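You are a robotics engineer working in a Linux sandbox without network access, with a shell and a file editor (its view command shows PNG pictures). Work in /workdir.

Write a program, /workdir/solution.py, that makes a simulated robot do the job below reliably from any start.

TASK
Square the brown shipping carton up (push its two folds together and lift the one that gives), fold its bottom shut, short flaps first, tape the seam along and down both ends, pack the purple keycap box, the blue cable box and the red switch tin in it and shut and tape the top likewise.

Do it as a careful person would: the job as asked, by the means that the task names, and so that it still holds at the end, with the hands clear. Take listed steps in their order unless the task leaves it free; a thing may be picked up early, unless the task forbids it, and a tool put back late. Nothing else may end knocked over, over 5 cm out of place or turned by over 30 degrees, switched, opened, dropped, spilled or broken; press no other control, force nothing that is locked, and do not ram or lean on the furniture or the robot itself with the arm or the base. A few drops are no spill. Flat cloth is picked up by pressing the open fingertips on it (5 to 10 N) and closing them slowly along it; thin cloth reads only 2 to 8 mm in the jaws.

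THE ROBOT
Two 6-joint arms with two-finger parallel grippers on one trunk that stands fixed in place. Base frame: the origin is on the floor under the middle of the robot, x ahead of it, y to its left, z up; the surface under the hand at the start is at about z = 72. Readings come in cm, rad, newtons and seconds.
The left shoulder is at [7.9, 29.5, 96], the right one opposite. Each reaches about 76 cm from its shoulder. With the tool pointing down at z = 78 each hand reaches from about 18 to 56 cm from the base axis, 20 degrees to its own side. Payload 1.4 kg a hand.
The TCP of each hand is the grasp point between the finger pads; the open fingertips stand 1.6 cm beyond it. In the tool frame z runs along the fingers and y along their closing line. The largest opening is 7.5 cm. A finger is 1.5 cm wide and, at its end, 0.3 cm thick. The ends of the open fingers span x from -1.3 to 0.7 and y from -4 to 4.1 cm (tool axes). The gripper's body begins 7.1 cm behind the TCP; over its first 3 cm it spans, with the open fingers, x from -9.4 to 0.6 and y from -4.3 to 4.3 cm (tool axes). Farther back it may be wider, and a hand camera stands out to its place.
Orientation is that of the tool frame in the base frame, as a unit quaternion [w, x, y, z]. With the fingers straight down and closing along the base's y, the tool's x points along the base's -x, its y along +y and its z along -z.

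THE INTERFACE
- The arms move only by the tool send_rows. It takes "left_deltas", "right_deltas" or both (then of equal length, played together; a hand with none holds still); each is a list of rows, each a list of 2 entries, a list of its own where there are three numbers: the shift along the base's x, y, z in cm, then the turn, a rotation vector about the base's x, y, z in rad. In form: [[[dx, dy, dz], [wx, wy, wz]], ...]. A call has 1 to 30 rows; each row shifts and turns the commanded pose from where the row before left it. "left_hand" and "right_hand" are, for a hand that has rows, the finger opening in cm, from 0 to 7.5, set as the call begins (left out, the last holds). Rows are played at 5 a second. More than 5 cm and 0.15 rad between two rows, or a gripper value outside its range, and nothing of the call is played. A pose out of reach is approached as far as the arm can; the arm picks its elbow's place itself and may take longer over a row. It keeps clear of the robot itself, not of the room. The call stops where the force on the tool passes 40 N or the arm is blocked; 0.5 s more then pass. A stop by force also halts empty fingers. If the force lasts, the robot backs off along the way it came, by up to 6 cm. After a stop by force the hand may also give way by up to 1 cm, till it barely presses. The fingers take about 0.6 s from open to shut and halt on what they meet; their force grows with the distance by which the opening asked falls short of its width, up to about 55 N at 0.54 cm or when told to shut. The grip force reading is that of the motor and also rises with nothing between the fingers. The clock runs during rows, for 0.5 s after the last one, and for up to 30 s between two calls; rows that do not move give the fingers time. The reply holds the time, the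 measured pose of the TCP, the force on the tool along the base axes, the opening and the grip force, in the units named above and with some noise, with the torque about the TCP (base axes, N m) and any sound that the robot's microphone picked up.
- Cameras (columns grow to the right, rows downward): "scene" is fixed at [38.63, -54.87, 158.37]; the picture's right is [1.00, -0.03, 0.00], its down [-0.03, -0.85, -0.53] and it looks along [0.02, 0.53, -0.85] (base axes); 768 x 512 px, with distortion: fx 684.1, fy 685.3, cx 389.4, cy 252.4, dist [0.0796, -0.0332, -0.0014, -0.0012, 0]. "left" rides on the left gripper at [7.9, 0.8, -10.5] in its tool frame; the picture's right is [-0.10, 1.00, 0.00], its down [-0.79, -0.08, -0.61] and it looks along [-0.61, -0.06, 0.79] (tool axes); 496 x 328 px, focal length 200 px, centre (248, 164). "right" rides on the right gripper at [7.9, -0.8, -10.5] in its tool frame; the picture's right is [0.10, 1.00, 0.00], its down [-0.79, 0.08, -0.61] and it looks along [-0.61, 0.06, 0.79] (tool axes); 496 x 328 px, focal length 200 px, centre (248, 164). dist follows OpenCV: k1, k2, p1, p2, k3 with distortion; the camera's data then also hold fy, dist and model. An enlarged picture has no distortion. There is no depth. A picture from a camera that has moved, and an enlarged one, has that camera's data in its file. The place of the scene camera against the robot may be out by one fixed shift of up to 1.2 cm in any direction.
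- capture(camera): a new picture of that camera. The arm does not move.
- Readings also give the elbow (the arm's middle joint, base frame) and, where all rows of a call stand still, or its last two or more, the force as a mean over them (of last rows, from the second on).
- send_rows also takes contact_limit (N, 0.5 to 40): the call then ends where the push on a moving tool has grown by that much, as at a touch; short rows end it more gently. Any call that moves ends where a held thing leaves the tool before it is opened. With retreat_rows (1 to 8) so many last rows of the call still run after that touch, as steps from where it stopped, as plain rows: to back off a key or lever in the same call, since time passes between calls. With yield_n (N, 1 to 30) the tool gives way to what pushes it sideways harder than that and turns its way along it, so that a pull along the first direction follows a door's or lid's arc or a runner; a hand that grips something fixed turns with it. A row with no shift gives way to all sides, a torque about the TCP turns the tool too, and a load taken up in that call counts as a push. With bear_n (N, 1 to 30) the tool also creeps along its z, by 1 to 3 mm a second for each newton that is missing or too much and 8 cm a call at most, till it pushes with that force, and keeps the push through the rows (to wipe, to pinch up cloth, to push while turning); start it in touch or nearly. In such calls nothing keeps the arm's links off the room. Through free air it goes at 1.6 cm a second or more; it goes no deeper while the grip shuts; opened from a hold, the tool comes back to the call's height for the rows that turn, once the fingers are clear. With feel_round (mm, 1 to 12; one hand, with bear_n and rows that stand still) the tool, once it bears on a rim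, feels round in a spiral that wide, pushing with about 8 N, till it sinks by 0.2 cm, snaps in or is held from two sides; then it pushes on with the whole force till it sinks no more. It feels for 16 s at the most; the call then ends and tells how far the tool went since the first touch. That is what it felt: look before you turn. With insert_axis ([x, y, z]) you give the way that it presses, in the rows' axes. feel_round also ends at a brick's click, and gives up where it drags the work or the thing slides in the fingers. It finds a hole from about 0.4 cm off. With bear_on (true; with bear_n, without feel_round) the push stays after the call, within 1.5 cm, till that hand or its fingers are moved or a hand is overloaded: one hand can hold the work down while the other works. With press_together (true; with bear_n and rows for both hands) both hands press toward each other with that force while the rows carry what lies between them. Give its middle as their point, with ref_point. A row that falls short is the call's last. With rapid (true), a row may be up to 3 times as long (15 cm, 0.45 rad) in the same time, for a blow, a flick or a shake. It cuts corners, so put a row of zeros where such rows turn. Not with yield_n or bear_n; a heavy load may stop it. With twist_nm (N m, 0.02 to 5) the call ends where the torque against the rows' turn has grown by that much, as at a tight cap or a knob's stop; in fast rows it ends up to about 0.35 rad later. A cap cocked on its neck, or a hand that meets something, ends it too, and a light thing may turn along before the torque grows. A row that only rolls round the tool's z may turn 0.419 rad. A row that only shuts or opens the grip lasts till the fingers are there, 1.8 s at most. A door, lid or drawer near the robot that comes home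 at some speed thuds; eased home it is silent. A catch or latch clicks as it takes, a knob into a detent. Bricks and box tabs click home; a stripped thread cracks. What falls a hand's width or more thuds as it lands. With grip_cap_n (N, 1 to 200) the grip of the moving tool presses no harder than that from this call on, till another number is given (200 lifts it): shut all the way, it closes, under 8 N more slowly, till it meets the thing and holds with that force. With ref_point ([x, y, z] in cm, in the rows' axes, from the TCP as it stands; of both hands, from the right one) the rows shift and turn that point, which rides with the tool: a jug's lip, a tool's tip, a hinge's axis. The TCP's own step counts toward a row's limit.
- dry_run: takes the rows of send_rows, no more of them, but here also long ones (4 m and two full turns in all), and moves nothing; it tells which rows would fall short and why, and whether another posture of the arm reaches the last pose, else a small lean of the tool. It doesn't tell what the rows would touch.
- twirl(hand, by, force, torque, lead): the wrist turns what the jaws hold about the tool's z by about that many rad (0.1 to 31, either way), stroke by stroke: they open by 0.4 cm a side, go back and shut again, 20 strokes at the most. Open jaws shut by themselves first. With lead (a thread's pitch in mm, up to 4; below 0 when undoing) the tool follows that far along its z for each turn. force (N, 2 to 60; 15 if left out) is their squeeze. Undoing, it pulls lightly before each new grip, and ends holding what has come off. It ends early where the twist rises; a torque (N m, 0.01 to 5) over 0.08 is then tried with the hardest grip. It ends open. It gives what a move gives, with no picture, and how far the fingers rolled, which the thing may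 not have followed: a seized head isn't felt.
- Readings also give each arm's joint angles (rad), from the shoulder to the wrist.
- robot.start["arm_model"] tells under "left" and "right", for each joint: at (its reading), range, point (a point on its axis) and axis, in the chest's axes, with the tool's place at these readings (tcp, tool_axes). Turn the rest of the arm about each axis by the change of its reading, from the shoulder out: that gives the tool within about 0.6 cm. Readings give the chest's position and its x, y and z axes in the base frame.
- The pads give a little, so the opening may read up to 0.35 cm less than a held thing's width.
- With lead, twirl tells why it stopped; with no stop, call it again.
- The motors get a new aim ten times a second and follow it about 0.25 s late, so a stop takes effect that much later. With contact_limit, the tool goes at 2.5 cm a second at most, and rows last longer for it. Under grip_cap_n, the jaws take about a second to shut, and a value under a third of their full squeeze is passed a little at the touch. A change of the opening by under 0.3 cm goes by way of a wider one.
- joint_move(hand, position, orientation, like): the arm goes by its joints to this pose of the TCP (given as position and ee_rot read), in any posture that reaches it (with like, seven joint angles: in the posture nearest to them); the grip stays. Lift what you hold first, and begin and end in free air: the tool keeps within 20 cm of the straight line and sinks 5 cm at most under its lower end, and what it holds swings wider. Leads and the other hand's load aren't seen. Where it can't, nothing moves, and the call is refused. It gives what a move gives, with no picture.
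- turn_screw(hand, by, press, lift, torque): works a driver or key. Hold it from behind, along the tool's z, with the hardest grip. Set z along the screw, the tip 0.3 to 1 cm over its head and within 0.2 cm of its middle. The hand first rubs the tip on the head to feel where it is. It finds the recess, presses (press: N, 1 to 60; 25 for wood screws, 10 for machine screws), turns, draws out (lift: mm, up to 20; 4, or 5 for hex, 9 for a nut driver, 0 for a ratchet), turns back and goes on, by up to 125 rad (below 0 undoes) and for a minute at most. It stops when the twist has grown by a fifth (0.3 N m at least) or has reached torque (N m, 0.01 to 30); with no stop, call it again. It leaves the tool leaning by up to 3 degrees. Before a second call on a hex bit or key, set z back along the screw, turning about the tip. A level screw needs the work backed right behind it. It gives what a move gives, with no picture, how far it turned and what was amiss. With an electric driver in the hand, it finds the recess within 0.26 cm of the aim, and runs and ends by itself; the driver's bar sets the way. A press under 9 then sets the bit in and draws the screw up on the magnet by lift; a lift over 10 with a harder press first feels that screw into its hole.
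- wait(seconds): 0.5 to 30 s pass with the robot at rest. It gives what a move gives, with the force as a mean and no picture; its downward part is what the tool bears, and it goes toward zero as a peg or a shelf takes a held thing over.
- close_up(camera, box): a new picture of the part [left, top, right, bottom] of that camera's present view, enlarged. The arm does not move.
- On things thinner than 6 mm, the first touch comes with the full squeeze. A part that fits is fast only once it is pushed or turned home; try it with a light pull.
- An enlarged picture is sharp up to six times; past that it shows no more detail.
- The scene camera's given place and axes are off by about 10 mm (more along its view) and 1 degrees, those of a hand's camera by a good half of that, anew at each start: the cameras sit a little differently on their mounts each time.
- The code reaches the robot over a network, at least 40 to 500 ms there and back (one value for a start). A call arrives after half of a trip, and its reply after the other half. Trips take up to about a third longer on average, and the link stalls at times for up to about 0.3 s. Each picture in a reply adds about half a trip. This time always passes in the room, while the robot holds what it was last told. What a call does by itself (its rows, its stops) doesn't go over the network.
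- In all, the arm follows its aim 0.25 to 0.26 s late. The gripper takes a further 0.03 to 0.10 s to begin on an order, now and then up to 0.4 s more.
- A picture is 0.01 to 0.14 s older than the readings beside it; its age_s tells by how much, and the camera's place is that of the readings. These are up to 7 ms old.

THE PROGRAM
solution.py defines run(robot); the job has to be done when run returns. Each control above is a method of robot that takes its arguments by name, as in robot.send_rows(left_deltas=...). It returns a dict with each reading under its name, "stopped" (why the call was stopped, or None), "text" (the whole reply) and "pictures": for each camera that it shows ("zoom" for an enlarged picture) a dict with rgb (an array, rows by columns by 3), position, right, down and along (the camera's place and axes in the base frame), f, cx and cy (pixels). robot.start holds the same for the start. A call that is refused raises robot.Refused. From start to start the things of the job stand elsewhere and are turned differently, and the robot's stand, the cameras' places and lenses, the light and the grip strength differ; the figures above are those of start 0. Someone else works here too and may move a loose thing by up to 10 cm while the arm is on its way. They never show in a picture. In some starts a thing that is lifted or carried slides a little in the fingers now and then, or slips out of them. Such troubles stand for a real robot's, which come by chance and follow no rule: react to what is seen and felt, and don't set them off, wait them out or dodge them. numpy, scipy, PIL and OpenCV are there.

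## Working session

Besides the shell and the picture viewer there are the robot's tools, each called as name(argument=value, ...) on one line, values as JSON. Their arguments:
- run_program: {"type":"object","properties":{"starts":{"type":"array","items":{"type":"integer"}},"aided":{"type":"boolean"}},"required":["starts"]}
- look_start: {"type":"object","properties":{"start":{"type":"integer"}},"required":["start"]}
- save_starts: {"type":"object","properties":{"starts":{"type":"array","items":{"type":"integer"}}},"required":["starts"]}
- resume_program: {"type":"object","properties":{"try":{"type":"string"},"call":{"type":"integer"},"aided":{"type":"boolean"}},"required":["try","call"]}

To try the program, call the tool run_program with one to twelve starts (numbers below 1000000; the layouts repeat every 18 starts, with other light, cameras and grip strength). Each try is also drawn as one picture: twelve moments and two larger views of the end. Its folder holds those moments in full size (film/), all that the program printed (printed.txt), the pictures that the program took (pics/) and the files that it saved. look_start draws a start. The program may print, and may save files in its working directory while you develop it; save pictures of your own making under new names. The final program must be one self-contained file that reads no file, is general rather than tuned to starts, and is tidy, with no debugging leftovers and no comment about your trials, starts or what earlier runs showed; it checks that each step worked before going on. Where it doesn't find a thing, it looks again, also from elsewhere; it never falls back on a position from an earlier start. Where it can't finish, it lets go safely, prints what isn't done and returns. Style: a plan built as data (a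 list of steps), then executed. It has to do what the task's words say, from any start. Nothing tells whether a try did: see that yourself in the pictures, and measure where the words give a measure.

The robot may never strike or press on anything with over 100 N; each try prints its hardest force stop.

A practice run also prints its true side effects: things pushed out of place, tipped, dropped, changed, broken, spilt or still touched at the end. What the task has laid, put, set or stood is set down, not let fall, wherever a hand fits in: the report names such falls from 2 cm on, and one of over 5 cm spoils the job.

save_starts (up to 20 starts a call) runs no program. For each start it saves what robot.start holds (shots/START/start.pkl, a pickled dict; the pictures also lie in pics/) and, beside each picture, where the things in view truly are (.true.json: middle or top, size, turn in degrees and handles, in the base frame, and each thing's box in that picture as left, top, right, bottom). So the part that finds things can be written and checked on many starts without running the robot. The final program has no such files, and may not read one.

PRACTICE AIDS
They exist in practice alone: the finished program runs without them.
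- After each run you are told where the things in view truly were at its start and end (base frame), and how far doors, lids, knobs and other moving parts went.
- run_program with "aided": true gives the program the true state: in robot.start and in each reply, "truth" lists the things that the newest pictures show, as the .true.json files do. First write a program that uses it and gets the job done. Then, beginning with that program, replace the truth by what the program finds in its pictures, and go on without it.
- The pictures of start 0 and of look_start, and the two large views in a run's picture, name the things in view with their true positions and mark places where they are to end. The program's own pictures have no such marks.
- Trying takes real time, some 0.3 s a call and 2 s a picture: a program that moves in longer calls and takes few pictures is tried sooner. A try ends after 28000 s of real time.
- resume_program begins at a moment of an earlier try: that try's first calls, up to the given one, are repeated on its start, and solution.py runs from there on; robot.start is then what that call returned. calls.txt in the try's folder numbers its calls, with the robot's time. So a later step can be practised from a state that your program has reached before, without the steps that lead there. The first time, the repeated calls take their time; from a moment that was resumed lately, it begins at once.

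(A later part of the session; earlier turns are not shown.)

View /workdir/tmp/s.png

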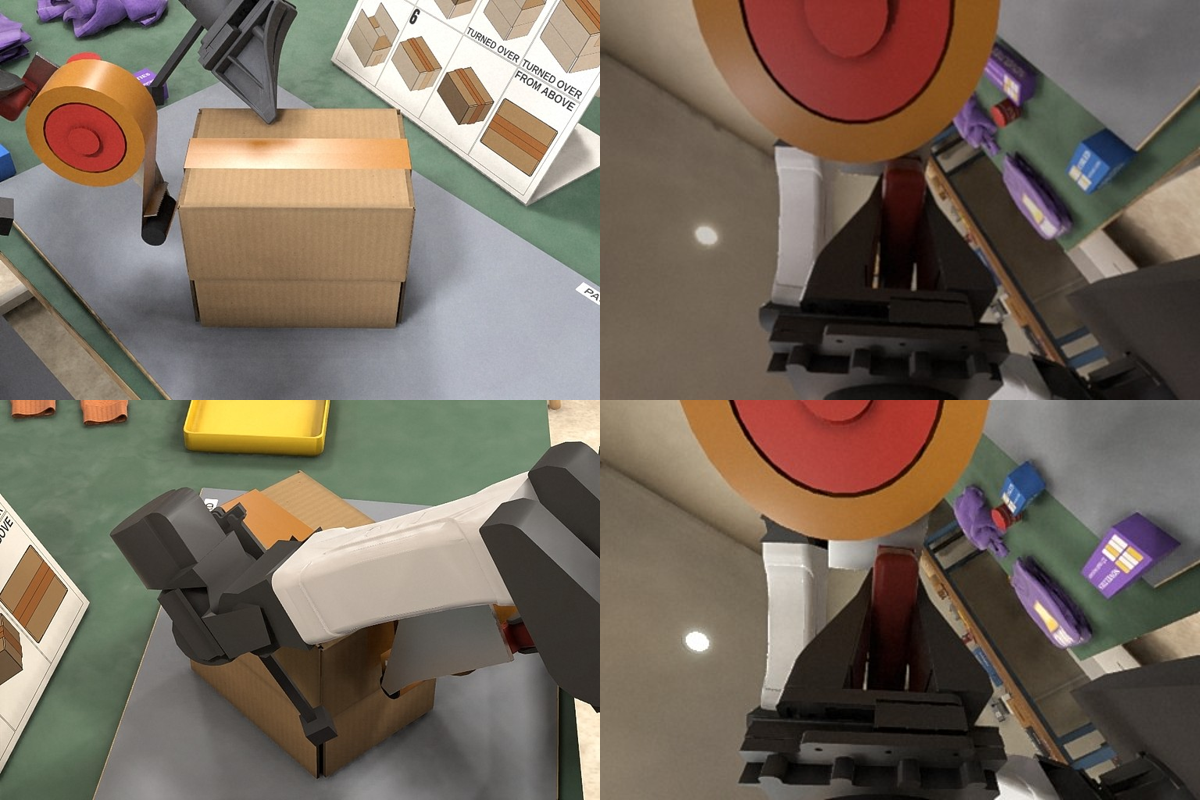

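```bash
cd /workdir/src; wc -l *.py; cat k_tape.py
```

```text
   114 a_geom.py
   320 b_arms.py
   143 c_things.py
   333 d_vision.py
    93 dbg.py
    29 dry.py
   117 e_job.py
    13 ed.py
   124 f_see.py
    16 fake.py
   121 g_items.py
    61 h_gun.py
   140 i_square.py
   156 j_flaps.py
    98 k_tape.py
    97 l_pack.py
    84 m_plan.py
     1 t1.py
     8 t2.py
     4 t3.py
     7 tail.py
     5 td.py
  2084 total
    # ---- taping

    def taping_place(self):
        """Where the carton's seam can be run along with the gun while the other hand holds it."""
        return 45.2, max(-16, self.gun.y + 27), 45

    def roller_goal(self, across, along, up, nose, push=(0, 0, 0)):
        """The right hand's goal for the gun's roller at a point of the carton, the nose turned ahead from straight down."""
        axes, roller = self.carton.axes, self.carton.at(across, along, up)
        G = axes @ rx(nose) @ frame(-X, -Z)
        p, force = roller + G @ (Gun.GRIP - Gun.ROLLER), axes @ push
        return p, G @ TAPING_HOLD, np.r_[force, np.cross((roller - p) / 100, force)]

    def roller(self):
        p, R = self.right.pose
        return p + R @ TAPING_HOLD.T @ (Gun.ROLLER - Gun.GRIP)

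    def hold_shut(self):
        """Press both long flaps down with the left hand's fingers astride the seam."""
        body, arm = self.body, self.left

        def fingers(up, force=0):
            return tip(self.carton.at(0, 6.5, up), self.carton.axes @ ry(-5) @ rx(-40) @ rz(-90) @ DOWN, -Z * force)
        self.approach(lambda: self.see_carton((0, 4, 0, 4)), lambda: {arm: fingers(9)}, 7.5)
        body.move({arm: fingers(7)})
        body.settle(arm)
        for up, gap, force in (4, 7.5, 3), (2, 7.5, 9), (.8, 7.5, 12), (.3, 4, 10):
            body.move({arm: fingers(up, force)}, {arm: gap}, step=.6)
            say(up, self.carton.local(arm.tip), arm.felt(arm.tip), truth())
        if self.carton.local(arm.tip)[2] > 1.5:
            raise Trouble('the long flaps did not shut')
        self.carton.flaps[:] = 90

    def take_gun(self):
        self.grasp_gun(TAPING_HOLD)
        self.body.move({self.right: self.right.by(Z * 10)}, step=1.5)
        self.check_grip(self.right, 2.1, Gun.name)

    def tape(self):
        """Run one strip up the right end, along the seam and down the left end, and pull it off the roll."""
        body, left, right, carton = self.body, self.left, self.right, self.carton
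        across = 0

        def roll(along, up, nose, push_along=0, push_up=0, gain=.5):
            nonlocal across
            n = len(body.heard)
            body.move({right: self.roller_goal(across, along, up, nose, (0, push_along, push_up))}, step=1.2)
            at = carton.local(self.roller())
            across = np.clip(across - gain * at[0], -1.5, 1.5)
            say('%.1f %.1f %d' % (along, up, nose), at, (right.felt(self.roller()) @ carton.axes).round(), *body.heard[n:])
            return at[1:]
        self.go(right, self.roller_goal(0, -15.5, -6.3, 15))
        roll(-14, -6.3, 15, gain=1)
        wall = roll(-11.8, -6.3, 15, 5.5)[0]
        for up in -4.3, -2.3, -.4:
            roll(wall, up, 15, 5.5)
        for up, force in (-.4, 3), (.2, 3), *[(up, max(up, 1.8)) for up in np.arange(.2, 4.3, .45)]:
            along = roll(wall, up, 15, force)[0]
            if along > wall + 1.1:
                break
        else:
            raise Trouble('the roller did not get over the edge')
        up = 1.3
        for along in np.linspace(max(along, wall + 2), .5, 5):
            up = roll(along, up, 15, .5, -7)[1]
        say(truth()); keep('mid', self.eyes.scene(carton.centre), self.eyes.hand(left), self.eyes.hand(right))
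        R = rz(-90) @ ry(-70) @ rz(40) @ DOWN
        body.move({left: [left.by(carton.axes @ shift) for shift in ((0, 2, 3), (12, 2, 6))]})
        self.go(left, tip(carton.at(10, 2, 4), R), 0)
        body.move({left: tip(carton.at(5.3, 2, 2), R)})
        body.settle(left)
        body.move({left: tip(carton.at(5.3, 2, .5), R, -Z * 12)}, step=1)
        st(left); keep('held', self.eyes.scene(carton.centre), self.eyes.hand(left))
        for along, nose in (3, 0), (5, -25), (7, -52):
            up = roll(along, up, nose, 0, -6)[1]
        for aim in np.arange(8.8, 14, .8):
            top = up
            along, up = roll(aim, top, nose, 0, -5)
            if up < top - .8:
                break
        along = roll(along, top - 2, nose, -2)[0]
        for down in 2, 3.5, 5, 6.5, 7.8:
            along = roll(along, top - down, nose, -5.5)[0]
        roll(along + 2, top - 7, nose)
        say(truth()); keep('end', self.eyes.scene(carton.centre), self.eyes.hand(right))
        roll(15, 0, -45)
        roll(14, 7, -20)
        body.move({left: [left.by(Z * 3), left.by(vec(0, 15, 8))]})

    def seal(self):
        """Tape the flaps shut and look whether the strip lies on the seam and on both ends."""
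        self.have_at(self.taping_place())
        self.take_gun()
        self.hold_shut()
        self.tape()
        self.put_gun()
        DEBUG_TAPE(self)
```

```bash
cd /workdir/src; cat m_plan.py l_pack.py; cat dbg.py
```

```text
    # ---- after a step has failed

    def let_go(self):
        """Take the push off both hands, back them out of the work and lay down what they hold."""
        body = self.body
        with suppress(Trouble):
            body.move({arm: arm.pose for arm in body.arms})
        for arm in body.arms:
            if arm.gap < 1.2:
                arm.load = None
            if self.body.room(arm, arm.q, self.obstacles()) < 2:
                if arm.gap < 3 and not arm.load:
                    body.grip(arm, 4)
                with suppress(Trouble):
                    body.move({arm: self.way_out(arm)}, step=1.5)
        if self.right.load:
            self.put_gun()
        if self.left.load:
            self.put_down(*self.taken_from)
        self.stand_back()

    def way_out(self, arm):
        """Short steps that take a hand ever farther from what is round it."""
        boxes, way = self.obstacles(BOARD), [arm.want]
        shifts = [unit(shift) * 2 for shift in np.mgrid[-1:2, -1:2, 0:2].reshape(3, -1).T if shift.any()]
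        for _ in range(5):
            p, R = way[-1]
            way.append(max(((p + shift, R) for shift in [-R[:, 2] * 2, *shifts]),
                           key=lambda pose: min(self.ease(arm, [pose], boxes, None), 3) - (pose[0] - p) @ R[:, 2] / 3))
        return way[1:]


# ---------------------------------------------------------------- the plan

def closing(side):
    return [(f'bend the left short flap of the {side} in', Job.crease, LEFT_END),
            (f'bend the right short flap of the {side} in', Job.crease, RIGHT_END),
            (f'fold the short flaps of the {side} shut', Job.fold_ends),
            (f'fold the far long flap of the {side}', Job.fold_side, FAR_SIDE),
            (f'fold the near long flap of the {side}', Job.fold_side, NEAR_SIDE),
            (f'tape the {side}', Job.seal)]


PLAN = [('find the flat carton', Job.calibrate),
        ('find the tape gun and the things to pack', Job.survey),
        ('make room on the board', Job.make_room),
        ('lay the tape gun ready', Job.turn_gun),
        ('square the carton up', Job.square),
        ('stand the carton bottom up', Job.stand),
        ('true the corners', Job.carry_by_ends, FOLD_AT),
        *closing('bottom'),
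        ('turn the carton over', Job.turn_over),
        *[(f'pack the {item.name}', Job.pack, item.name) for item in ITEMS],
        *closing('top'),
        ('put the tape gun back', Job.return_gun),
        ('take the hands away', Job.stand_back)]


def attempt(job, name, action, *arguments):
    """Do one step, with up to three tries. Tells whether it worked."""
    failures = Trouble, job.body.robot.Refused
    for _ in range(3):
        try:
            action(job, *arguments)
            return True
        except failures as trouble:
            print(f'Could not {name}: {trouble}')
            DEBUG_TROUBLE(job)
        for _ in range(3):
            try:
                job.let_go()
                break
            except failures as trouble:
                print(f'Could not let go: {trouble}')
    return False


def run(robot):
    job = Job(robot)
    for done, step in enumerate(PLAN):
        if not attempt(job, *step):
            print('Not done:', '; '.join(name for name, *_ in PLAN[done:]))
            return
    print('The carton is packed and taped.')
    # ---- moving the carton between both hands

    def clamp(self, place, height, force, out=0, roll=0):
        """Goals with the open left fingers and the shut right ones on the end walls of a carton at a place."""
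        axes, lean = rz(place[2]), np.interp(roll, (0, 60, 90, 120, 180), (35, 0, 0, -30, -38))
        holds = {self.left: axes @ ry(roll) @ rx(lean) @ frame(-Y, -Z), self.right: rz(-15) @ rx(-35) @ frame(Y, Z) @ rz(-135)}
        return {arm: tip(vec(*place[:2], BOARD + height) + axes[:, 1] * arm.sign * (10.9 + out), R, -axes[:, 1] * arm.sign * force)
                for arm, R in holds.items()}

    def close_in(self, height):
        """Bring both hands lightly against the end walls."""
        body = self.body
        self.approach(self.see_carton, lambda: self.clamp(self.carton.place, height, 0, 3.5), {self.left: 7.5, self.right: 0})
        body.move(self.clamp(self.carton.place, height, 0, 1))
        body.settle(*body.arms)
        body.move(self.clamp(self.carton.place, height, 8), step=.5)

    def slide_carton(self, place):
        """Slide the carton to a place once its short flaps keep it square."""
        height = 11 if self.carton.stance == 'standing' else 5.5
        self.close_in(height)
        self.body.both([self.clamp(at, height, 8) for at in np.linspace(self.carton.place, place, 8)]
                       + [self.clamp(place, height, 0), self.clamp(place, height, 0, 3.5)], step=1.2, turn=4)
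        self.carton.x, self.carton.y, self.carton.turn = place
        if self.see_carton() > 3:
            raise Trouble('the carton did not slide to its place')

    def turn_over(self):
        """Clamp the carton between its end walls, lift it, roll it over with the left hand and set it on its bottom."""
        body, left, right = self.body, self.left, self.right

        def through(*stages):
            body.both([self.clamp(*stage) for stage in stages], step=1.2, turn=5)
            say(stages[-1][1:], truth()[:45], (left.tip - right.tip) @ rz(stages[-1][0][2]), left.felt(left.tip), right.felt(right.tip))
        self.slide_carton((43, -8, 0))
        self.close_in(10.8)
        place = self.carton.place
        through((place, 10.8, 14))
        through((place, 15.5, 14))
        for a in range(0, 180, 60):
            through(*[(place, 15.5, 14, 0, roll) for roll in range(a + 15, a + 61, 15)])
            keep('roll', self.eyes.scene(self.carton.centre, 70))
        through((PACK_AT, 9, 14, 0, 180), (PACK_AT, 6.3, 14, 0, 180))
        through((PACK_AT, 6.3, 0, 0, 180), (PACK_AT, 7, 0, 4, 180))
        self.carton = Carton(*PACK_AT, 'upright', 90)
        self.see_carton(3)

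    # ---- packing

    def way_in(self, item, depth):
        """The left hand's poses from above the flaps down to an item's place, each as clear of the card as can be."""
        arm, carton, boxes = self.left, self.carton, stack(self.carton.boxes()[0::3] + self.carton.boxes()[1::3])
        lowest = max(BOARD + 3.5, BOARD + 1.6 + item.size[2] - depth) - carton.at(0, 0, 0)[2]

        def pose(up, across, pitch):
            low = ramp(up, lowest + 10, lowest + 3)
            return tip(carton.at(across, item.slot * (.5 + low / 2), up),
                       carton.axes @ rx(12 * np.sign(item.slot) * low) @ ry(pitch) @ DOWN)
        way, last = [], vec(-3.5, 4)
        for up in np.linspace(lowest, 12.5, 10):
            last = max(last + np.mgrid[-1:1.1:1 / 3, -9:4:3].reshape(2, -1).T,
                       key=lambda option: min(self.ease(arm, [pose(up, *option)], boxes, 6), 1.6) - norm((option - last) / (30, 150)))
            way.append(pose(up, *last))
        return way[::-1]

    def packed(self, item, picture):
        """Whether a picture from above shows an item's colour through the carton's mouth."""
        points = np.array([self.carton.at(a, b, item.size[2] - 9.1) for a in np.arange(-7, 7.1, .5) for b in np.arange(-10, 10.1, .5)])
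        area = picture.sample(picture.tones[item.tone] * picture.free, picture.project(points)).sum() / 4
        say(item.tone, area)
        return area > 5

    def pack(self, name):
        """Take an item and set it down in its place in the carton."""
        item, arm, body = self.items[name], self.left, self.body
        self.have_at(PACK_AT)
        self.go(self.right, self.right.away)
        if not self.ready(item):
            self.set_aside(item)
        depth = self.pick(item, self.packing_grasps(item))[4]
        self.approach(self.see_carton, lambda: {arm: self.way_in(item, depth)[0]}, None)
        way = self.way_in(item, depth)
        self.check_grip(arm, item.size[1], item.name)
        body.move({arm: way[0]})
        body.settle(arm)
        body.move({arm: way[:-1]}, step=1.2)
        body.move({arm: way[-1]}, step=.4)
        st(arm, G['T'].get(name, {}).get('centre'))
        arm.load = None
        body.grip(arm, item.size[1] + .9)
        body.move({arm: way[::-1]}, step=2)
        picture = self.peer(arm, self.carton.centre)
        keep('in', picture)
        if not self.packed(item, picture):
            raise Trouble(f'the {name} is not in the carton')
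        del self.items[name]

import pickle, base64, time, zlib
from PIL import Image
np.set_printoptions(precision=1,suppress=True,linewidth=190)
G=dict(n=0,k=0,T={},fresh=set(),last=None)
def DEBUG_FIT(pics,uv,sup,kinds): G['last']=(pics,uv,sup,kinds)
def overlay():
    pics,uvs,sup,kinds=G['last']; out=[]; k=0
    for pic,uv in zip(pics,uvs):
        im=(pic.rgb*(.65+.35*pic.free[...,None])).astype('uint8')
        for p in np.clip(uv,-99,9999):
            cv2.circle(im,tuple(np.rint(p*4).astype(int).tolist()),int(im.shape[1]/100),((0,255,0) if kinds[k] else (0,255,255)) if sup[k]>.4 else ((255,0,0) if kinds[k] else (255,0,255)),-1,shift=2); k+=1
        out.append(im)
    return out
def keep(name,*ims):
    for im in ims or overlay():
        G['k']+=1; Image.fromarray(getattr(im,'rgb',im)).save('v%03d_%s.jpg'%(G['k'],name),quality=90)
def DEBUG_CAL(job,fit,pics):
    say('cal',len(pics),'%.2f'%fit.share,fit.x[:6],fit.x[13:19],fit.x[28:34],truth()[:28])
_call=Body.call
def call(self,name,**k):
    G['n']+=1; r=_call(self,name,**k); G['r']=r
    if 'truth' in r:
        G['fresh']=set()
        for t in r['truth']:
            n=t['name'].replace('brown shipping carton','c'); G['T'][n]=t; G['fresh'].add(n)
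    if name=='send_rows':
        extra=[l for l in r['text'].split('\n') if not l.startswith(('clock','left_','right_','chest','stops so far','left joints allow','right joints allow','heard: rip'))]
        if extra: print('  [%d]'%G['n'],' | '.join(extra)[:300])
    return r
Body.call=call
def truth():
    T=G['T']; o=[]
    if 'c' not in T or 'c back wall' not in T: return ''
    f=lambda n:'' if n in G['fresh'] else '?'
    g=lambda n:('%d%s'%(T[n]['now'],f(n)) if n in T else '-')
    return 'T%s %s %d t%d w%s b %s t %s'%(f('c')+f('c back wall'),(vec(*T['c']['centre'])+T['c back wall']['centre'])/2,wrap(T['c']['yaw']+90,180),T['c']['tilt'],g('c back wall'),*[' '.join(g('c %s %s flap'%(w,e)) for w in('right','back','left','front')) for e in('bottom','top')])
def say(*a): print('#%d'%G['n'],*a)
def st(arm,tag=''): say(tag,arm.name[0],arm.pose[0],'err',arm.pose[0]-arm.want[0],np.degrees(rotvec(arm.pose[1]@arm.want[1].T)).round(0),'felt',arm.felt(arm.tip),'gap',arm.gap)
def flat(o): return {k:v for k,v in o.__dict__.items() if k not in('body','eyes','left','right','robot','arms')}
class P(pickle.Pickler):
    def persistent_id(s,o): return o.__name__ if isinstance(o,type) and globals().get(o.__name__) is o else None
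class U(pickle.Unpickler):
    def persistent_load(s,n): return globals()[n]
def dump(name,o):
    with open(name,'wb') as f: P(f).dump(o)
def save(job,tag):
    ov=job.eyes.overview; ov.rgb=ov.chroma=ov.free=None; ov.light=np.zeros(ov.light.shape,'uint8')
    dump('state_%s.pkl'%tag,([flat(o) for o in(job,job.eyes,job.body,job.left,job.right)],G['n'],G['T'])); say('SAVED',tag,'%ds'%time.process_time())
def begin(robot):
    if 'BLOB' not in globals(): return Job(robot)
    import io
    ds,G['n'],G['T']=U(io.BytesIO(zlib.decompress(base64.b64decode(BLOB)))).load()
    job,eyes,body,l,r=os_=[c.__new__(c) for c in(Job,Eyes,Body,Arm,Arm)]
    for o,d in zip(os_,ds): o.__dict__.update(d)
    job.body=eyes.body=body; job.eyes=eyes; job.left=body.left=l; job.right=body.right=r; body.arms=(l,r); body.robot=robot
    body.call('wait',seconds=.5); return job
def DEBUG_SPOT(thing,fit):
    t=G['T'].get(thing.name,G['T'].get('red '+thing.name,{}))
    if fit is None: say('spot',thing.name,'none'); return
    bad=fit.share<.75 or (t and norm(fit.x[:2]-vec(*t['centre'][:2])-(rz(t['yaw'])[:2,:2]@(3.25,.78) if 'gun' in thing.name else 0))>1.1)
    if bad or G.get('v'): say('spot',thing.name[:4],fit.x,'%.2f'%fit.share,fit.count,t.get('centre'),t.get('yaw')); keep(thing.name[:4])
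def DEBUG_CARTON(c,fit,pics):
    say('see',c.centre,'%d w%d'%(c.turn,c.corner),c.flaps.round(),'%.2f'%fit.share,fit.count,truth()); keep('c%d'%G['n'])
def view(job,arm,point,d,up=Z,dist=22):
    best=None
    for a in range(-180,180,15):
        R=frame(-unit(d),up)@rz(a)@frame(Eyes.SIGHT,X).T; g=point-R@(Eyes.SIGHT*dist+Eyes.LENS),R
        m=min(arm.margin(g)*10,job.body.room(arm,arm.joints(g),job.obstacles()))
        if best is None or m>best[0]: best=m,g
    job.go(arm,best[1],7.5); p=job.eyes.hand(arm); keep('tape',p); job.go(arm,arm.away); return p
def DEBUG_TAPE(job):
    job.stand_back(); job.see_carton(3); c=job.carton
    out=[job.eyes.scene(c.at(0,-2,-3),40)]
    out.append(view(job,job.left,c.at(0,10.5,-3),c.axes@(0,1,.9))); out.append(view(job,job.right,c.at(0,-10.5,-3),c.axes@(-.7,-.7,.7)))
    keep('tape',out[0]); dump('tape%d.pkl'%G['n'],(c,[(p.camera,p.rgb,p.f,p.centre,p.pose,p.free.astype('uint8'),job.eyes.grey[p.camera]) for p in out]))
def DEBUG_TROUBLE(job):
    import traceback,sys
    e=sys.exc_info()[1]; G.setdefault('tr',[]).append('#%d %s %s'%(G['n'],str(e)[:90],[(f.name,f.lineno) for f in traceback.extract_tb(e.__traceback__)[1:4]]))
    say('TROUBLE',G['tr'][-1],truth()); keep('fail%d'%G['n'],job.eyes.scene(vec(42,-10,BOARD),90),*map(job.eyes.hand,job.body.arms))
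    if len(G['tr'])>=G.get('max',5): raise RuntimeError('too many troubles')
def steps(robot,first=0,last=99):
    import builtins,io
    log=open('log.txt','w'); real=builtins.print
    globals()['print']=lambda *a,**k:real(*a,file=log,flush=True)
    marks=[]
    try:
        job=G['job']=begin(robot)
        for i,step in list(enumerate(PLAN))[first:last+1]:
            say('STEP',i,step[0])
            if not attempt(job,*step): real('GAVE UP',i,step[0]); break
            save(job,str(i)); marks.append('%d:%d'%(i,G['n']))
    finally:
        globals()['print']=real; real(*marks[-2:],'clock',G['r'].get('clock'),truth()); [real(t) for t in G.get('tr',[])]
```

```bash
cd /workdir/src; cat a_geom.py b_arms.py c_things.py
```

```text
"""Square a flat carton, fold and tape its bottom, pack three things in it, fold and tape its top.

Lengths are in cm, forces in newtons, joint angles in radians and all other angles in degrees.
A pose is (position, rotation matrix). A goal is a pose, with the push of the tool as an optional third entry.
"""
import re
from contextlib import suppress
from dataclasses import dataclass, field, replace

import cv2
import numpy as np
from scipy.optimize import lsq_linear
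from scipy.spatial.transform import Rotation

X, Y, Z = np.eye(3)
DOWN = np.diag([-1., 1, -1])
BOARD = 72.9                # the work frame is calibrated so that the packing board's top lies at this height


class Trouble(Exception):
    """A step did not work."""


# ---------------------------------------------------------------- geometry

def vec(*values):
    return np.array(values, float)


def norm(v):
    return float(np.linalg.norm(v))


def unit(v):
    return np.asarray(v, float) / norm(v)


def sin(angle):
    return np.sin(np.radians(angle))


def cos(angle):
    return np.cos(np.radians(angle))


def wrap(angle, period=360):
    return (angle + period / 2) % period - period / 2


def bearing(v):
    return np.degrees(np.arctan2(v[1], v[0]))


def ramp(x, zero, one):
    return np.clip((x - zero) / (one - zero), 0, 1)


def rx(a):
    return np.array([[1, 0, 0], [0, cos(a), -sin(a)], [0, sin(a), cos(a)]])


def ry(a):
    return np.array([[cos(a), 0, sin(a)], [0, 1, 0], [-sin(a), 0, cos(a)]])


def rz(a):
    return np.array([[cos(a), -sin(a), 0], [sin(a), cos(a), 0], [0, 0, 1]])


def spin(turn):
    """Rotation matrix of a rotation vector in degrees."""
    return cv2.Rodrigues(np.radians(np.asarray(turn, float)))[0]


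def rotvec(R):
    return Rotation.from_matrix(R).as_rotvec()


def frame(z, x):
    z = unit(z)
    x = unit(x - z * (x @ z))
    return np.column_stack([x, np.cross(z, x), z])


def between(a, b, t):
    return a[0] + (b[0] - a[0]) * t, spin(np.degrees(rotvec(b[1] @ a[1].T)) * t) @ a[1]


def tip(point, R, push=(0, 0, 0)):
    """The goal that puts the fingertips at a point and has them push there."""
    return point - 1.6 * R[:, 2], R, np.r_[push, np.cross(R[:, 2] * .016, push)]


def carry(balls, p, R):
    """Balls (rows of x, y, z, radius) taken from a frame into its parent."""
    return np.c_[balls[:, :3] @ R.T + p, balls[:, 3]]


def stack(boxes):
    """Boxes (centre, axes, half size) as three arrays."""
    return tuple(np.array(part, float) for part in zip(*boxes))


def box_gap(balls, boxes, axis=None):
    """The least gap between balls and boxes; with axis 0, one for each box."""
    centres, axes, halves = boxes
    d = np.abs(np.einsum('nbi,bij->nbj', balls[:, None, :3] - centres, axes)) - halves
    return (np.linalg.norm(np.maximum(d, 0), axis=2) + np.minimum(d.max(2), 0) - balls[:, 3:]).min(axis)


def ball_gap(a, b):
    return (np.linalg.norm(a[:, None, :3] - b[:, :3], axis=2) - a[:, 3:] - b[:, 3]).min()


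# ---------------------------------------------------------------- arms

LOW = vec(-2.58, -1.53, .7, -1.533, -1.533, -2.055)
HIGH = vec(2.58, 2.05, 3.05, 1.533, 1.533, 2.055)
STIFFNESS = vec(80, 80, 80, 10, 10, 10)             # N m per rad
MOST_LAG = .48                                      # a joint that lags by more counts as blocked
CHEST = stack([((4, 0, 88), np.eye(3), (12, 42.5, 2))])


def hand_parts(gap):
    """The gripper as groups of balls in the tool frame; each group spans a convex part."""
    def finger(side, *corners):
        return [(x, side * (gap / 2 + y), z, .2) for x, z, thick in corners for y in (.2, thick - .2)]
    ends = (.5, 1.4, .4), (-.5, 1.4, .4), (.5, -.5, .7), (-2.3, -.5, .7), (.5, -2.3, 1), (-4, -2.3, 1)
    knee = (.5, -4.2, 1.8), (-3, -4.2, 1.8), (-5.8, -4.2, 1.8)
    root = (.5, -6.3, 2.6), (-3, -6.3, 2.6), (-6.3, -6.3, 2.6), (-9.6, -6.1, 2.6)
    parts = [finger(side, *knee, *rest) for side in (1, -1) for rest in (ends, root)]
    parts.append([(x, y, -8.1, 1.1) for x in (-.5, -3.2, -6, -8.7) for y in (-3.5, 0, 3.5)])
    parts.append([(-4.5, 0, z, 2.9) for z in (-11, -14)])
    parts.append([(x, 0, -12.5, .7) for x in (0, 2, 4, 6)] + [(8.9, 0, -12.3, 2)])
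    return [np.array(part) for part in parts]


class Arm:
    """One arm's kinematics and commanded state. Joint angles are those that the motors read."""

    def __init__(self, name, sign):
        self.name, self.sign = name, sign
        self.base = vec(6, 30 * sign, 96)
        self.zero, self.shift, self.mount = np.zeros(6), np.zeros(3), np.zeros(6)
        self.friction = vec(7, 21, 17, 13, 9, 11) / 1000
        self.load = None                            # weight, its centre and its balls, in the tool frame
        self.read = self.q = self.command = self.want = self.gap = self.rest = None
        self.slip, self.bias, self.push = np.zeros(6), np.zeros(6), np.zeros(6)

    def chain(self, q, shift=0):
        """Points and axes of the six joints, and the tool's pose."""
        q = np.degrees(q)
        turret = rz(q[0])
        upper, fore, wrist = (turret @ ry(a) for a in (q[1], q[1] + q[2] - 90, q[1] + q[2] + q[3] - 90))
        R = wrist @ rz(q[4]) @ rx(q[5]) @ ry(90)
        points = np.cumsum([self.base + shift, turret[:, 0] * 2, upper[:, 2] * 26.4, fore @ (24.5, 0, 6),
                            wrist[:, 0] * 7.4, np.zeros(3)], axis=0)
        axes = np.array([Z, *[turret[:, 1]] * 3, wrist[:, 2], R[:, 2]])
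        return points, axes, (points[5] + R @ (4.4, 0, 16.63), R)

    def inverse(self, p, R):
        w = p - R @ (4.4, 0, 16.63) - self.base
        M = rz(-bearing(w)) @ R @ ry(-90)
        pitch = (np.arctan2(-M[2, 0], M[0, 0]) + 2) % (2 * np.pi) - 2
        out, up = np.hypot(w[0], w[1]) - 2 - 7.4 * np.cos(pitch), w[2] + 7.4 * np.sin(pitch)
        upper, fore = 26.4, np.hypot(24.5, 6)
        bend = np.arccos(np.clip((out ** 2 + up ** 2 - upper ** 2 - fore ** 2) / (2 * upper * fore), -1, 1))
        shoulder = np.arctan2(out, up) - np.arctan2(fore * np.sin(bend), upper + fore * np.cos(bend))
        elbow = bend + np.arctan2(6, 24.5)
        return vec(np.arctan2(w[1], w[0]), shoulder, elbow, pitch + np.pi / 2 - shoulder - elbow,
                   np.arcsin(np.clip(M[1, 0], -1, 1)), np.arctan2(-M[1, 2], M[1, 1]))

    def place(self, q):
        """Where the tool truly is at these readings."""
        return self.chain(q + self.zero, self.shift)[2]

    def jacobian(self, q, at=None):
        points, axes, (p, _) = self.chain(q + self.zero, self.shift)
        return np.c_[np.cross(axes, ((p if at is None else at) - points) / 100), axes].T

    def limits(self):
        return np.maximum(LOW, LOW - .03 - self.zero), np.minimum(HIGH, HIGH + .03 - self.zero)

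    def margin(self, goal):
        """How far the joints stay from their ends at a pose; below zero it is out of reach."""
        q = self.inverse(goal[0] - self.shift, goal[1]) - self.zero
        low, high = self.limits()
        return min((q - low).min(), (high - q).min())

    def joints(self, goal):
        """Readings for a true pose. At a joint's end the tool leans rather than miss its place."""
        p, R = goal[:2]
        low, high = self.limits()
        free = self.inverse(p - self.shift, R) - self.zero
        q = np.clip(free, low, high)
        weight = vec(1, 1, 1, .02, .02, .02)
        for _ in range(8 if (q != free).any() else 0):
            now = self.place(q)
            miss = np.r_[(p - now[0]) / 100, rotvec(R @ now[1].T)] * weight
            system = np.vstack([self.jacobian(q) * weight[:, None], np.eye(6) * .005])
            q = q + lsq_linear(system, np.r_[miss, np.zeros(6)], (low - q - 1e-9, high - q + 1e-9), method='bvls').x
        return q

    def parts(self, q, gap=None):
        """Hand, links and load as groups of balls."""
        points, axes, pose = self.chain(q + self.zero, self.shift)
        _, shoulder, elbow, wrist, yoke, _ = points
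        ridge = elbow + unit(np.cross(wrist - elbow, axes[1])) * 6
        links = [[(*yoke, 3.8), (*(yoke + axes[4] * 6.5), 4), (*wrist, 4.5)],
                 [(*p, 3.5) for p in np.linspace(wrist, ridge, 6)],
                 [(*p, 4.5) for p in np.linspace(shoulder, elbow, 6)] + [(*ridge, 4.5)]]
        tool = hand_parts(self.gap if gap is None else gap) + ([self.load[2]] if self.load else [])
        return [carry(part, *pose) for part in tool] + [np.array(link) for link in links]

    def balls(self, q, gap=None):
        return np.vstack(self.parts(q, gap))

    def weight(self, R):
        """The wrench that bears the load."""
        if not self.load:
            return np.zeros(6)
        return np.r_[Z, np.cross(R @ self.load[1] / 100, Z)] * self.load[0]

    def aim(self, pose, push):
        """The command that brings the soft joints to a pose against friction, load and the wanted push."""
        q = self.joints(pose)
        self.slip = np.clip(self.slip + (q - self.q) / .004, -1, 1)
        self.q, self.want, self.push = q, pose, push
        lead = self.slip * self.friction + self.bias + self.jacobian(q).T @ (push + self.weight(pose[1])) / STIFFNESS
        return self.chain(np.clip(q + lead, LOW, HIGH))[2]

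    def felt(self, at):
        """The force that the tool puts on the world at a point, from the lag of the joints."""
        torque = (self.lag - self.slip * self.friction / 2) * STIFFNESS
        torque -= self.jacobian(self.read).T @ self.weight(self.pose[1])
        trust = 1 / (self.friction * STIFFNESS)
        return np.linalg.lstsq(self.jacobian(self.read, at)[:3].T * trust[:, None], torque * trust, rcond=None)[0]

    def sync(self):
        """Take the measured pose as the wanted one."""
        self.q, self.want = self.read, self.pose
        self.slip, self.bias, self.push = np.zeros(6), np.zeros(6), np.zeros(6)

    def by(self, shift, turn=np.eye(3)):
        return self.want[0] + shift, turn @ self.want[1]

    @property
    def pose(self):
        return self.place(self.read)

    @property
    def lag(self):
        return self.inverse(*self.command) - self.read

    @property
    def tip(self):
        p, R = self.pose
        return p + 1.6 * R[:, 2]

    @property
    def away(self):
        return self.place(self.rest)

    def choose_rest(self, eye):
        """Choose a posture out at the side that hides little of the work from a camera."""
        rays = np.mgrid[22:63:4, -46:39:4, BOARD:BOARD + 21:20].reshape(3, -1).T - eye
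        rays /= np.linalg.norm(rays, axis=1, keepdims=True)

        def hidden(q):
            balls = self.balls(q)
            return (np.linalg.norm(np.cross(rays[:, None], balls[:, :3] - eye), axis=2) < balls[:, 3] + 2).any(1).mean()
        self.rest = min((vec(self.sign * swing, *fold, 0, 0) for swing in (.8, 1.1, 1.4, 1.6)
                         for fold in ((-.25, 1.65, 1.15), (.1, 2.1, .5), (.45, 1.7, .3), (-.5, 2.4, .1))),
                        key=lambda q: hidden(q) + abs(q[0]) / 30)


class Body:
    """Both arms, moved together through the robot's calls."""

    def __init__(self, robot):
        self.robot = robot
        self.left, self.right = self.arms = Arm('left', 1), Arm('right', -1)
        self.heard = []
        self.note(robot.start)
        for arm in self.arms:
            arm.sync()
            arm.command = arm.pose
            arm.choose_rest(vec(*robot.start['pictures']['scene']['position']))

    def note(self, reply):
        for arm in self.arms:
            if arm.name + '_position' in reply:
                R = Rotation.from_quat(np.roll(reply[arm.name + '_ee_rot'], -1)).as_matrix()
                arm.read = arm.inverse(vec(*reply[arm.name + '_position']), R)
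                arm.gap = reply[arm.name + '_finger_gap']
        for sounds in re.findall(r'heard: (.*)', reply.get('text', '')):
            self.heard += re.findall(r'\w+', sounds)
        return reply

    def call(self, name, **arguments):
        return self.note(getattr(self.robot, name)(**arguments))

    def other(self, arm):
        return self.right if arm is self.left else self.left

    def play(self, paths, grips=None, **options):
        """Send lists of commanded poses, one list for each moving arm."""
        rows = {arm: [arm.command] for arm in paths}
        for poses in zip(*paths.values()):
            last = [rows[arm][-1] for arm in paths]
            n = 1 + int(max(max(norm(b[0] - a[0]) / 4.8, norm(rotvec(b[1] @ a[1].T)) / .145)
                            for a, b in zip(last, poses)))
            for arm, a, b in zip(paths, last, poses):
                rows[arm] += [between(a, b, (i + 1) / n) for i in range(n)]
        options.update({arm.name + '_hand': float(gap) for arm, gap in (grips or {}).items()})
        for arm, poses in rows.items():
            options[arm.name + '_deltas'] = [[(b[0] - a[0]).tolist(), rotvec(b[1] @ a[1].T).tolist()]
                                             for a, b in zip(poses, poses[1:31])]
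        reply = self.call('send_rows', **options)
        text, stopped = reply['text'], reply['stopped']
        ended = re.search(r'(?:stopped in|as far as the arm can:) rows? (\d+)', text)
        done = int(ended.group(1)) if ended else 30
        for arm, poses in rows.items():
            arm.command = arm.chain(arm.read)[2] if stopped else poses[min(done, len(poses) - 1)]
            if arm.name + ' hand out of reach' in text:
                arm.command = between(poses[done - 1], arm.command, .3)
                self.reset(arm)
        let_go = 'left the tool' in text and not any(arm.load for arm in paths)
        short = any(float(cm) > 1 or float(rad) > .1 for cm, rad in re.findall(r'short by ([\d.]+) cm and ([\d.]+) rad', text))
        if short or stopped and not let_go:
            for arm in paths:
                arm.sync()
                if f'({arm.name} hand): the held thing left' in text:
                    arm.load = None
            raise Trouble(stopped or 'a move fell short')
        rest = {arm: poses[done + 1:] for arm, poses in rows.items()}
        if any(rest.values()):
            self.play(rest)

    def reset(self, arm):
        """Bring an arm's commanded pose back to its measured one."""
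        p, R = arm.chain(arm.read)[2]
        with suppress(self.robot.Refused):
            self.call('joint_move', hand=arm.name, position=p.tolist(),
                      orientation=np.roll(Rotation.from_matrix(R).as_quat(), 1).tolist())
            arm.command = p, R

    def move(self, goals, grips=None, step=3., turn=6.5, hold=1, **options):
        """Go straight through goals (one or a list for each arm), by at most so much a row."""
        goals = {arm: goal if isinstance(goal, list) else [goal] for arm, goal in goals.items()}
        for arm in grips or {}:
            goals.setdefault(arm, [(*arm.want, arm.push)])
        paths = {arm: [] for arm in goals}
        for i in range(max(map(len, goals.values()))):
            legs = {}
            for arm, way in goals.items():
                p, R, *push = way[min(i, len(way) - 1)]
                legs[arm] = arm.want, (p, R), arm.push, np.r_[(*push, np.zeros(6))][:6]
            n = max(max(norm(b[0] - a[0]) / step, np.degrees(norm(rotvec(b[1] @ a[1].T))) / turn, norm(g - f) / 2.5)
                    for a, b, f, g in legs.values())
            shares = np.linspace(0, 1, int(n - 1e-6) + 2)[1:]
            for arm, (a, b, f, g) in legs.items():
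                paths[arm] += [arm.aim(between(a, b, t), f + (g - f) * t) for t in shares]
        self.play({arm: path + path[-1:] * hold for arm, path in paths.items()}, grips, **options)

    def both(self, stages, **pace):
        """Move both arms through stages, each of which has a goal for either arm."""
        self.move({arm: [stage[arm] for stage in stages] for arm in self.arms}, **pace)

    def grip(self, arm, gap):
        self.move({}, {arm: gap}, hold=4)

    def shut(self, arm, squeeze=200):
        self.move({}, {arm: 0}, hold=6, grip_cap_n=squeeze)

    def settle(self, *arms):
        """Take out what the joints' friction has left of a move in free air."""
        off = [arm for arm in arms if norm(arm.pose[0] - arm.place(arm.q)[0]) > .2]
        for arm in off:
            miss = arm.q - arm.read
            large = np.abs(miss) > vec(2, 2, 2, 4, 4, 4) / 1000
            arm.slip = np.where(large, np.sign(miss), arm.slip)
            arm.bias = np.clip(arm.bias + large * miss * .8, -arm.friction, arm.friction)
        if off:
            self.play({arm: [arm.aim(arm.want, arm.push)] * 2 for arm in off})

    def room(self, arm, q, boxes, gap=None):
        return self.clearances(arm, q, boxes, gap).min()

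    def clearances(self, arm, q, boxes, gap=None):
        """An arm's clearance from each of some boxes, from the chest, from its own upper arm and from the other arm."""
        *hand, wrist, forearm, upper = arm.parts(q, gap)
        balls = np.vstack([*hand, wrist, forearm, upper])
        return np.r_[box_gap(balls, boxes, 0), box_gap(balls[:-len(upper)], CHEST),
                     ball_gap(np.vstack(hand), upper) - 1, self.apart(arm, q, balls)]

    def apart(self, arm, q, balls=None):
        """How much nearer an arm may come to the other one."""
        other = self.other(arm)
        return ball_gap(arm.balls(q) if balls is None else balls, other.balls(other.q)) - 4

    def travel(self, arm, goal, boxes, gap=None):
        """Go to a pose by the joints, round whatever is in the way."""
        start, end = arm.q, arm.joints(goal)
        wide = max(arm.gap, gap or 0)
        grips = None if gap is None or abs(gap - arm.gap) < .15 else {arm: gap}
        if norm(end - start) < .02 and not grips:
            return
        first, last = (self.clearances(arm, q, boxes, wide) - .3 for q in (start, end))

        def spread(way, pace):
            return np.vstack([np.linspace(a, b, int(np.abs((b - a) * (2, 2, 2, 1, 1, 1)).max() / pace) + 2)[1:]
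                              for a, b in zip(way, way[1:])])

        def clear(way):
            steps = spread(way, .08)
            return all((self.clearances(arm, q, boxes, wide)
                        > np.minimum(first + 4 * norm(q - start), last + 4 * norm(q - end)).clip(max=2)).all()
                       for q in np.vstack([steps[2::5], steps]))
        rng = np.random.default_rng(0)
        for attempt in range(400):
            way = [start, end]
            if attempt:
                reach = min(.25 + attempt / 80, 1)
                lift = vec(0, -.7, 0, 0, 0, 0) * rng.random() + rng.normal(size=6) * vec(.25, .15, .3, .4, .3, .3)
                way[1:1] = [np.clip(start + (end - start) * t + (lift + rng.normal(size=6) * .1) * reach, *arm.limits())
                            for t in (rng.uniform(0, .4), rng.uniform(.6, 1))]
            if clear(way):
                arm.bias = np.zeros(6)
                path = [arm.aim(arm.place(q), np.zeros(6)) for q in spread(way, .13)]
                return self.play({arm: path + path[-1:]}, grips)
        raise Trouble(f'no free way for the {arm.name} arm')


# ---------------------------------------------------------------- the things' shapes

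RIGHT_END, FAR_SIDE, LEFT_END, NEAR_SIDE = range(4)
CARD, FLAP = .35, 7.6                               # thickness of the card, length of a flap


@dataclass
class Carton:
    """The carton. Its axes are across (away from the robot), along (to the left) and up.

    It is 'lying' on a long wall with its upper flaps toward the robot, 'standing' on its lower flaps,
    or 'upright' on its taped bottom. Flaps are numbered as the walls are, and shut at 90 degrees.
    """
    x: float
    y: float
    turn: float
    stance: str = 'lying'
    corner: float = 178.
    flaps: np.ndarray = field(default_factory=lambda: np.zeros(4))
    lean: np.ndarray = field(default_factory=lambda: np.zeros(3))   # lift, and tilts about x and y

    @property
    def place(self):
        return vec(self.x, self.y, self.turn)

    @property
    def axes(self):
        return rz(self.turn)

    @property
    def centre(self):
        """The middle of the walls. While it lies, x and y are those of the wall on the board."""
        if self.stance == 'lying':
            return self.at(0, 7.5 * cos(self.corner), CARD + 7.5 * sin(self.corner))
        return self.at(0, 0, -4.8)

    def at(self, across, along, up):
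        """A point, with its height from the upper rim, or from the board while the carton lies."""
        rim = {'lying': 0, 'standing': 9.6 + FLAP, 'upright': 9.85}[self.stance]
        return vec(self.x, self.y, BOARD + rim + self.lean[0]) + self.axes @ (across, along, up)

    def off(self, place):
        """How far it is from a place, a turn counting by what it moves the ends."""
        return norm(self.place[:2] - place[:2]) + abs(self.turn - place[2]) / 6

    def local(self, point):
        return (point - self.at(0, 0, 0)) @ self.axes

    def wall(self, i):
        """In the carton's axes: middle, axes (along, inward, up), half length and half height of a wall."""
        d, e = vec(sin(self.corner), cos(self.corner), 0) * 7.5, Y * 10.5
        a, b = [-d - e, d - e, d + e, e - d, -d - e][i:i + 2]
        t = unit(b - a)
        axes = np.column_stack([t, (-t[1], t[0], 0), Z])
        return ((a + b) / 2 - axes[:, 1] * CARD / 2, axes, *((10.5, 4.8) if i % 2 else (7.5, 4.4)))

    def hinge(self, i):
        """An upper flap's hinge: its middle, the axis that folds it in, and the inward direction."""
        middle, axes, _, height = self.wall(i)
        return self.centre + self.axes @ middle + Z * height, -self.axes @ axes[:, 0], self.axes @ axes[:, 1]

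    def boxes(self):
        R = spin((*self.lean[1:], 0)) @ self.axes @ ry(-90 * (self.stance == 'lying'))
        centre, panels = self.centre, []
        for i in range(4):
            middle, axes, length, height = self.wall(i)
            panels.append((middle, axes, (length, CARD / 2, height)))
            for side, angle in (1, self.flaps[i]), (-1, 90 * (self.stance == 'upright')):
                bent = axes @ rx(-side * angle)
                panels.append((middle + side * (Z * height + bent[:, 2] * FLAP / 2), bent,
                               (length - (.1 if i % 2 else .3), CARD / 2, FLAP / 2)))
        return [(centre + R @ m, R @ axes, half) for m, axes, half in panels]


def disc(centre, radius, height):
    """An upright cylinder as six crossed boxes."""
    return [(centre, rz(a), (radius * .975, radius * .26, height / 2)) for a in range(0, 180, 30)]


@dataclass
class Item:
    """A thing to pack: its name, colour and size, where it goes along the carton, and where it was last seen."""
    name: str
    tone: str
    size: tuple
    slot: float
    x: float = None
    y: float = None
    turn: float = 0.
    lean: np.ndarray = field(default_factory=lambda: np.zeros(3))

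    @property
    def round(self):
        return self.size[0] == self.size[1]

    @property
    def centre(self):
        return vec(self.x, self.y, BOARD + self.lean[0] + self.size[2] / 2)

    def boxes(self):
        R = spin((*self.lean[1:], 0))
        if self.round:
            return [(c, R @ axes, half) for c, axes, half in disc(self.centre, self.size[0] / 2, self.size[2])]
        return [(self.centre, R @ rz(self.turn), vec(*self.size) / 2)]

    bulk = boxes


@dataclass
class Gun:
    """The tape gun, lying on its side. Its origin is the roll's middle and its x points to the nose."""
    x: float
    y: float
    turn: float
    lean: np.ndarray = field(default_factory=lambda: np.zeros(3))
    name, tone = 'tape gun', 'red'
    ROLLER, GRIP = vec(10.1, -5.88, 0), vec(-8.25, -2.58, -.3)
    BALLS = np.array([(3 * cos(a), 3 * sin(a), 0, 3) for a in range(0, 360, 45)]
                     + [(x, -2.6, 0, 1.8) for x in (-7, -10, -13, -15, -17)]
                     + [(x, y, z, 1.3) for x, y in ((10.8, -5.9), (8.8, -3.8), (6.8, -2.8)) for z in (-1.7, 1.7)])

    @property
    def centre(self):
        return vec(self.x, self.y, BOARD + 2.9 + self.lean[0])

    def boxes(self):
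        """Its red parts: the hub's face and the handle."""
        R = rz(self.turn)
        return disc(self.centre + Z * 2.4, 3.8, .1) + [(self.centre + R @ (-12.1, -2.58, 0), R, (6.5, 1.1, 1.5))]

    def bulk(self):
        R = rz(self.turn)
        return [(self.centre + R @ m, R, half) for m, half in (
            ((0, 0, 0), (5.5, 5.5, 2.9)), ((-12.1, -2.58, 0), (6.5, 1.1, 1.5)), ((8.8, -4.2, 0), (3.3, 3, 2.9)))]


def board_rim(x, y, turn):
    """Points round the packing board's top."""
    corners = vec((-22, -38, 0), (22, -38, 0), (22, 38, 0), (-22, 38, 0), (-22, -38, 0))
    rim = [np.linspace(a, b, int(norm(b - a) / 2), endpoint=False) for a, b in zip(corners, corners[1:])]
    return np.vstack(rim) @ rz(turn).T + (x, y, BOARD)
```

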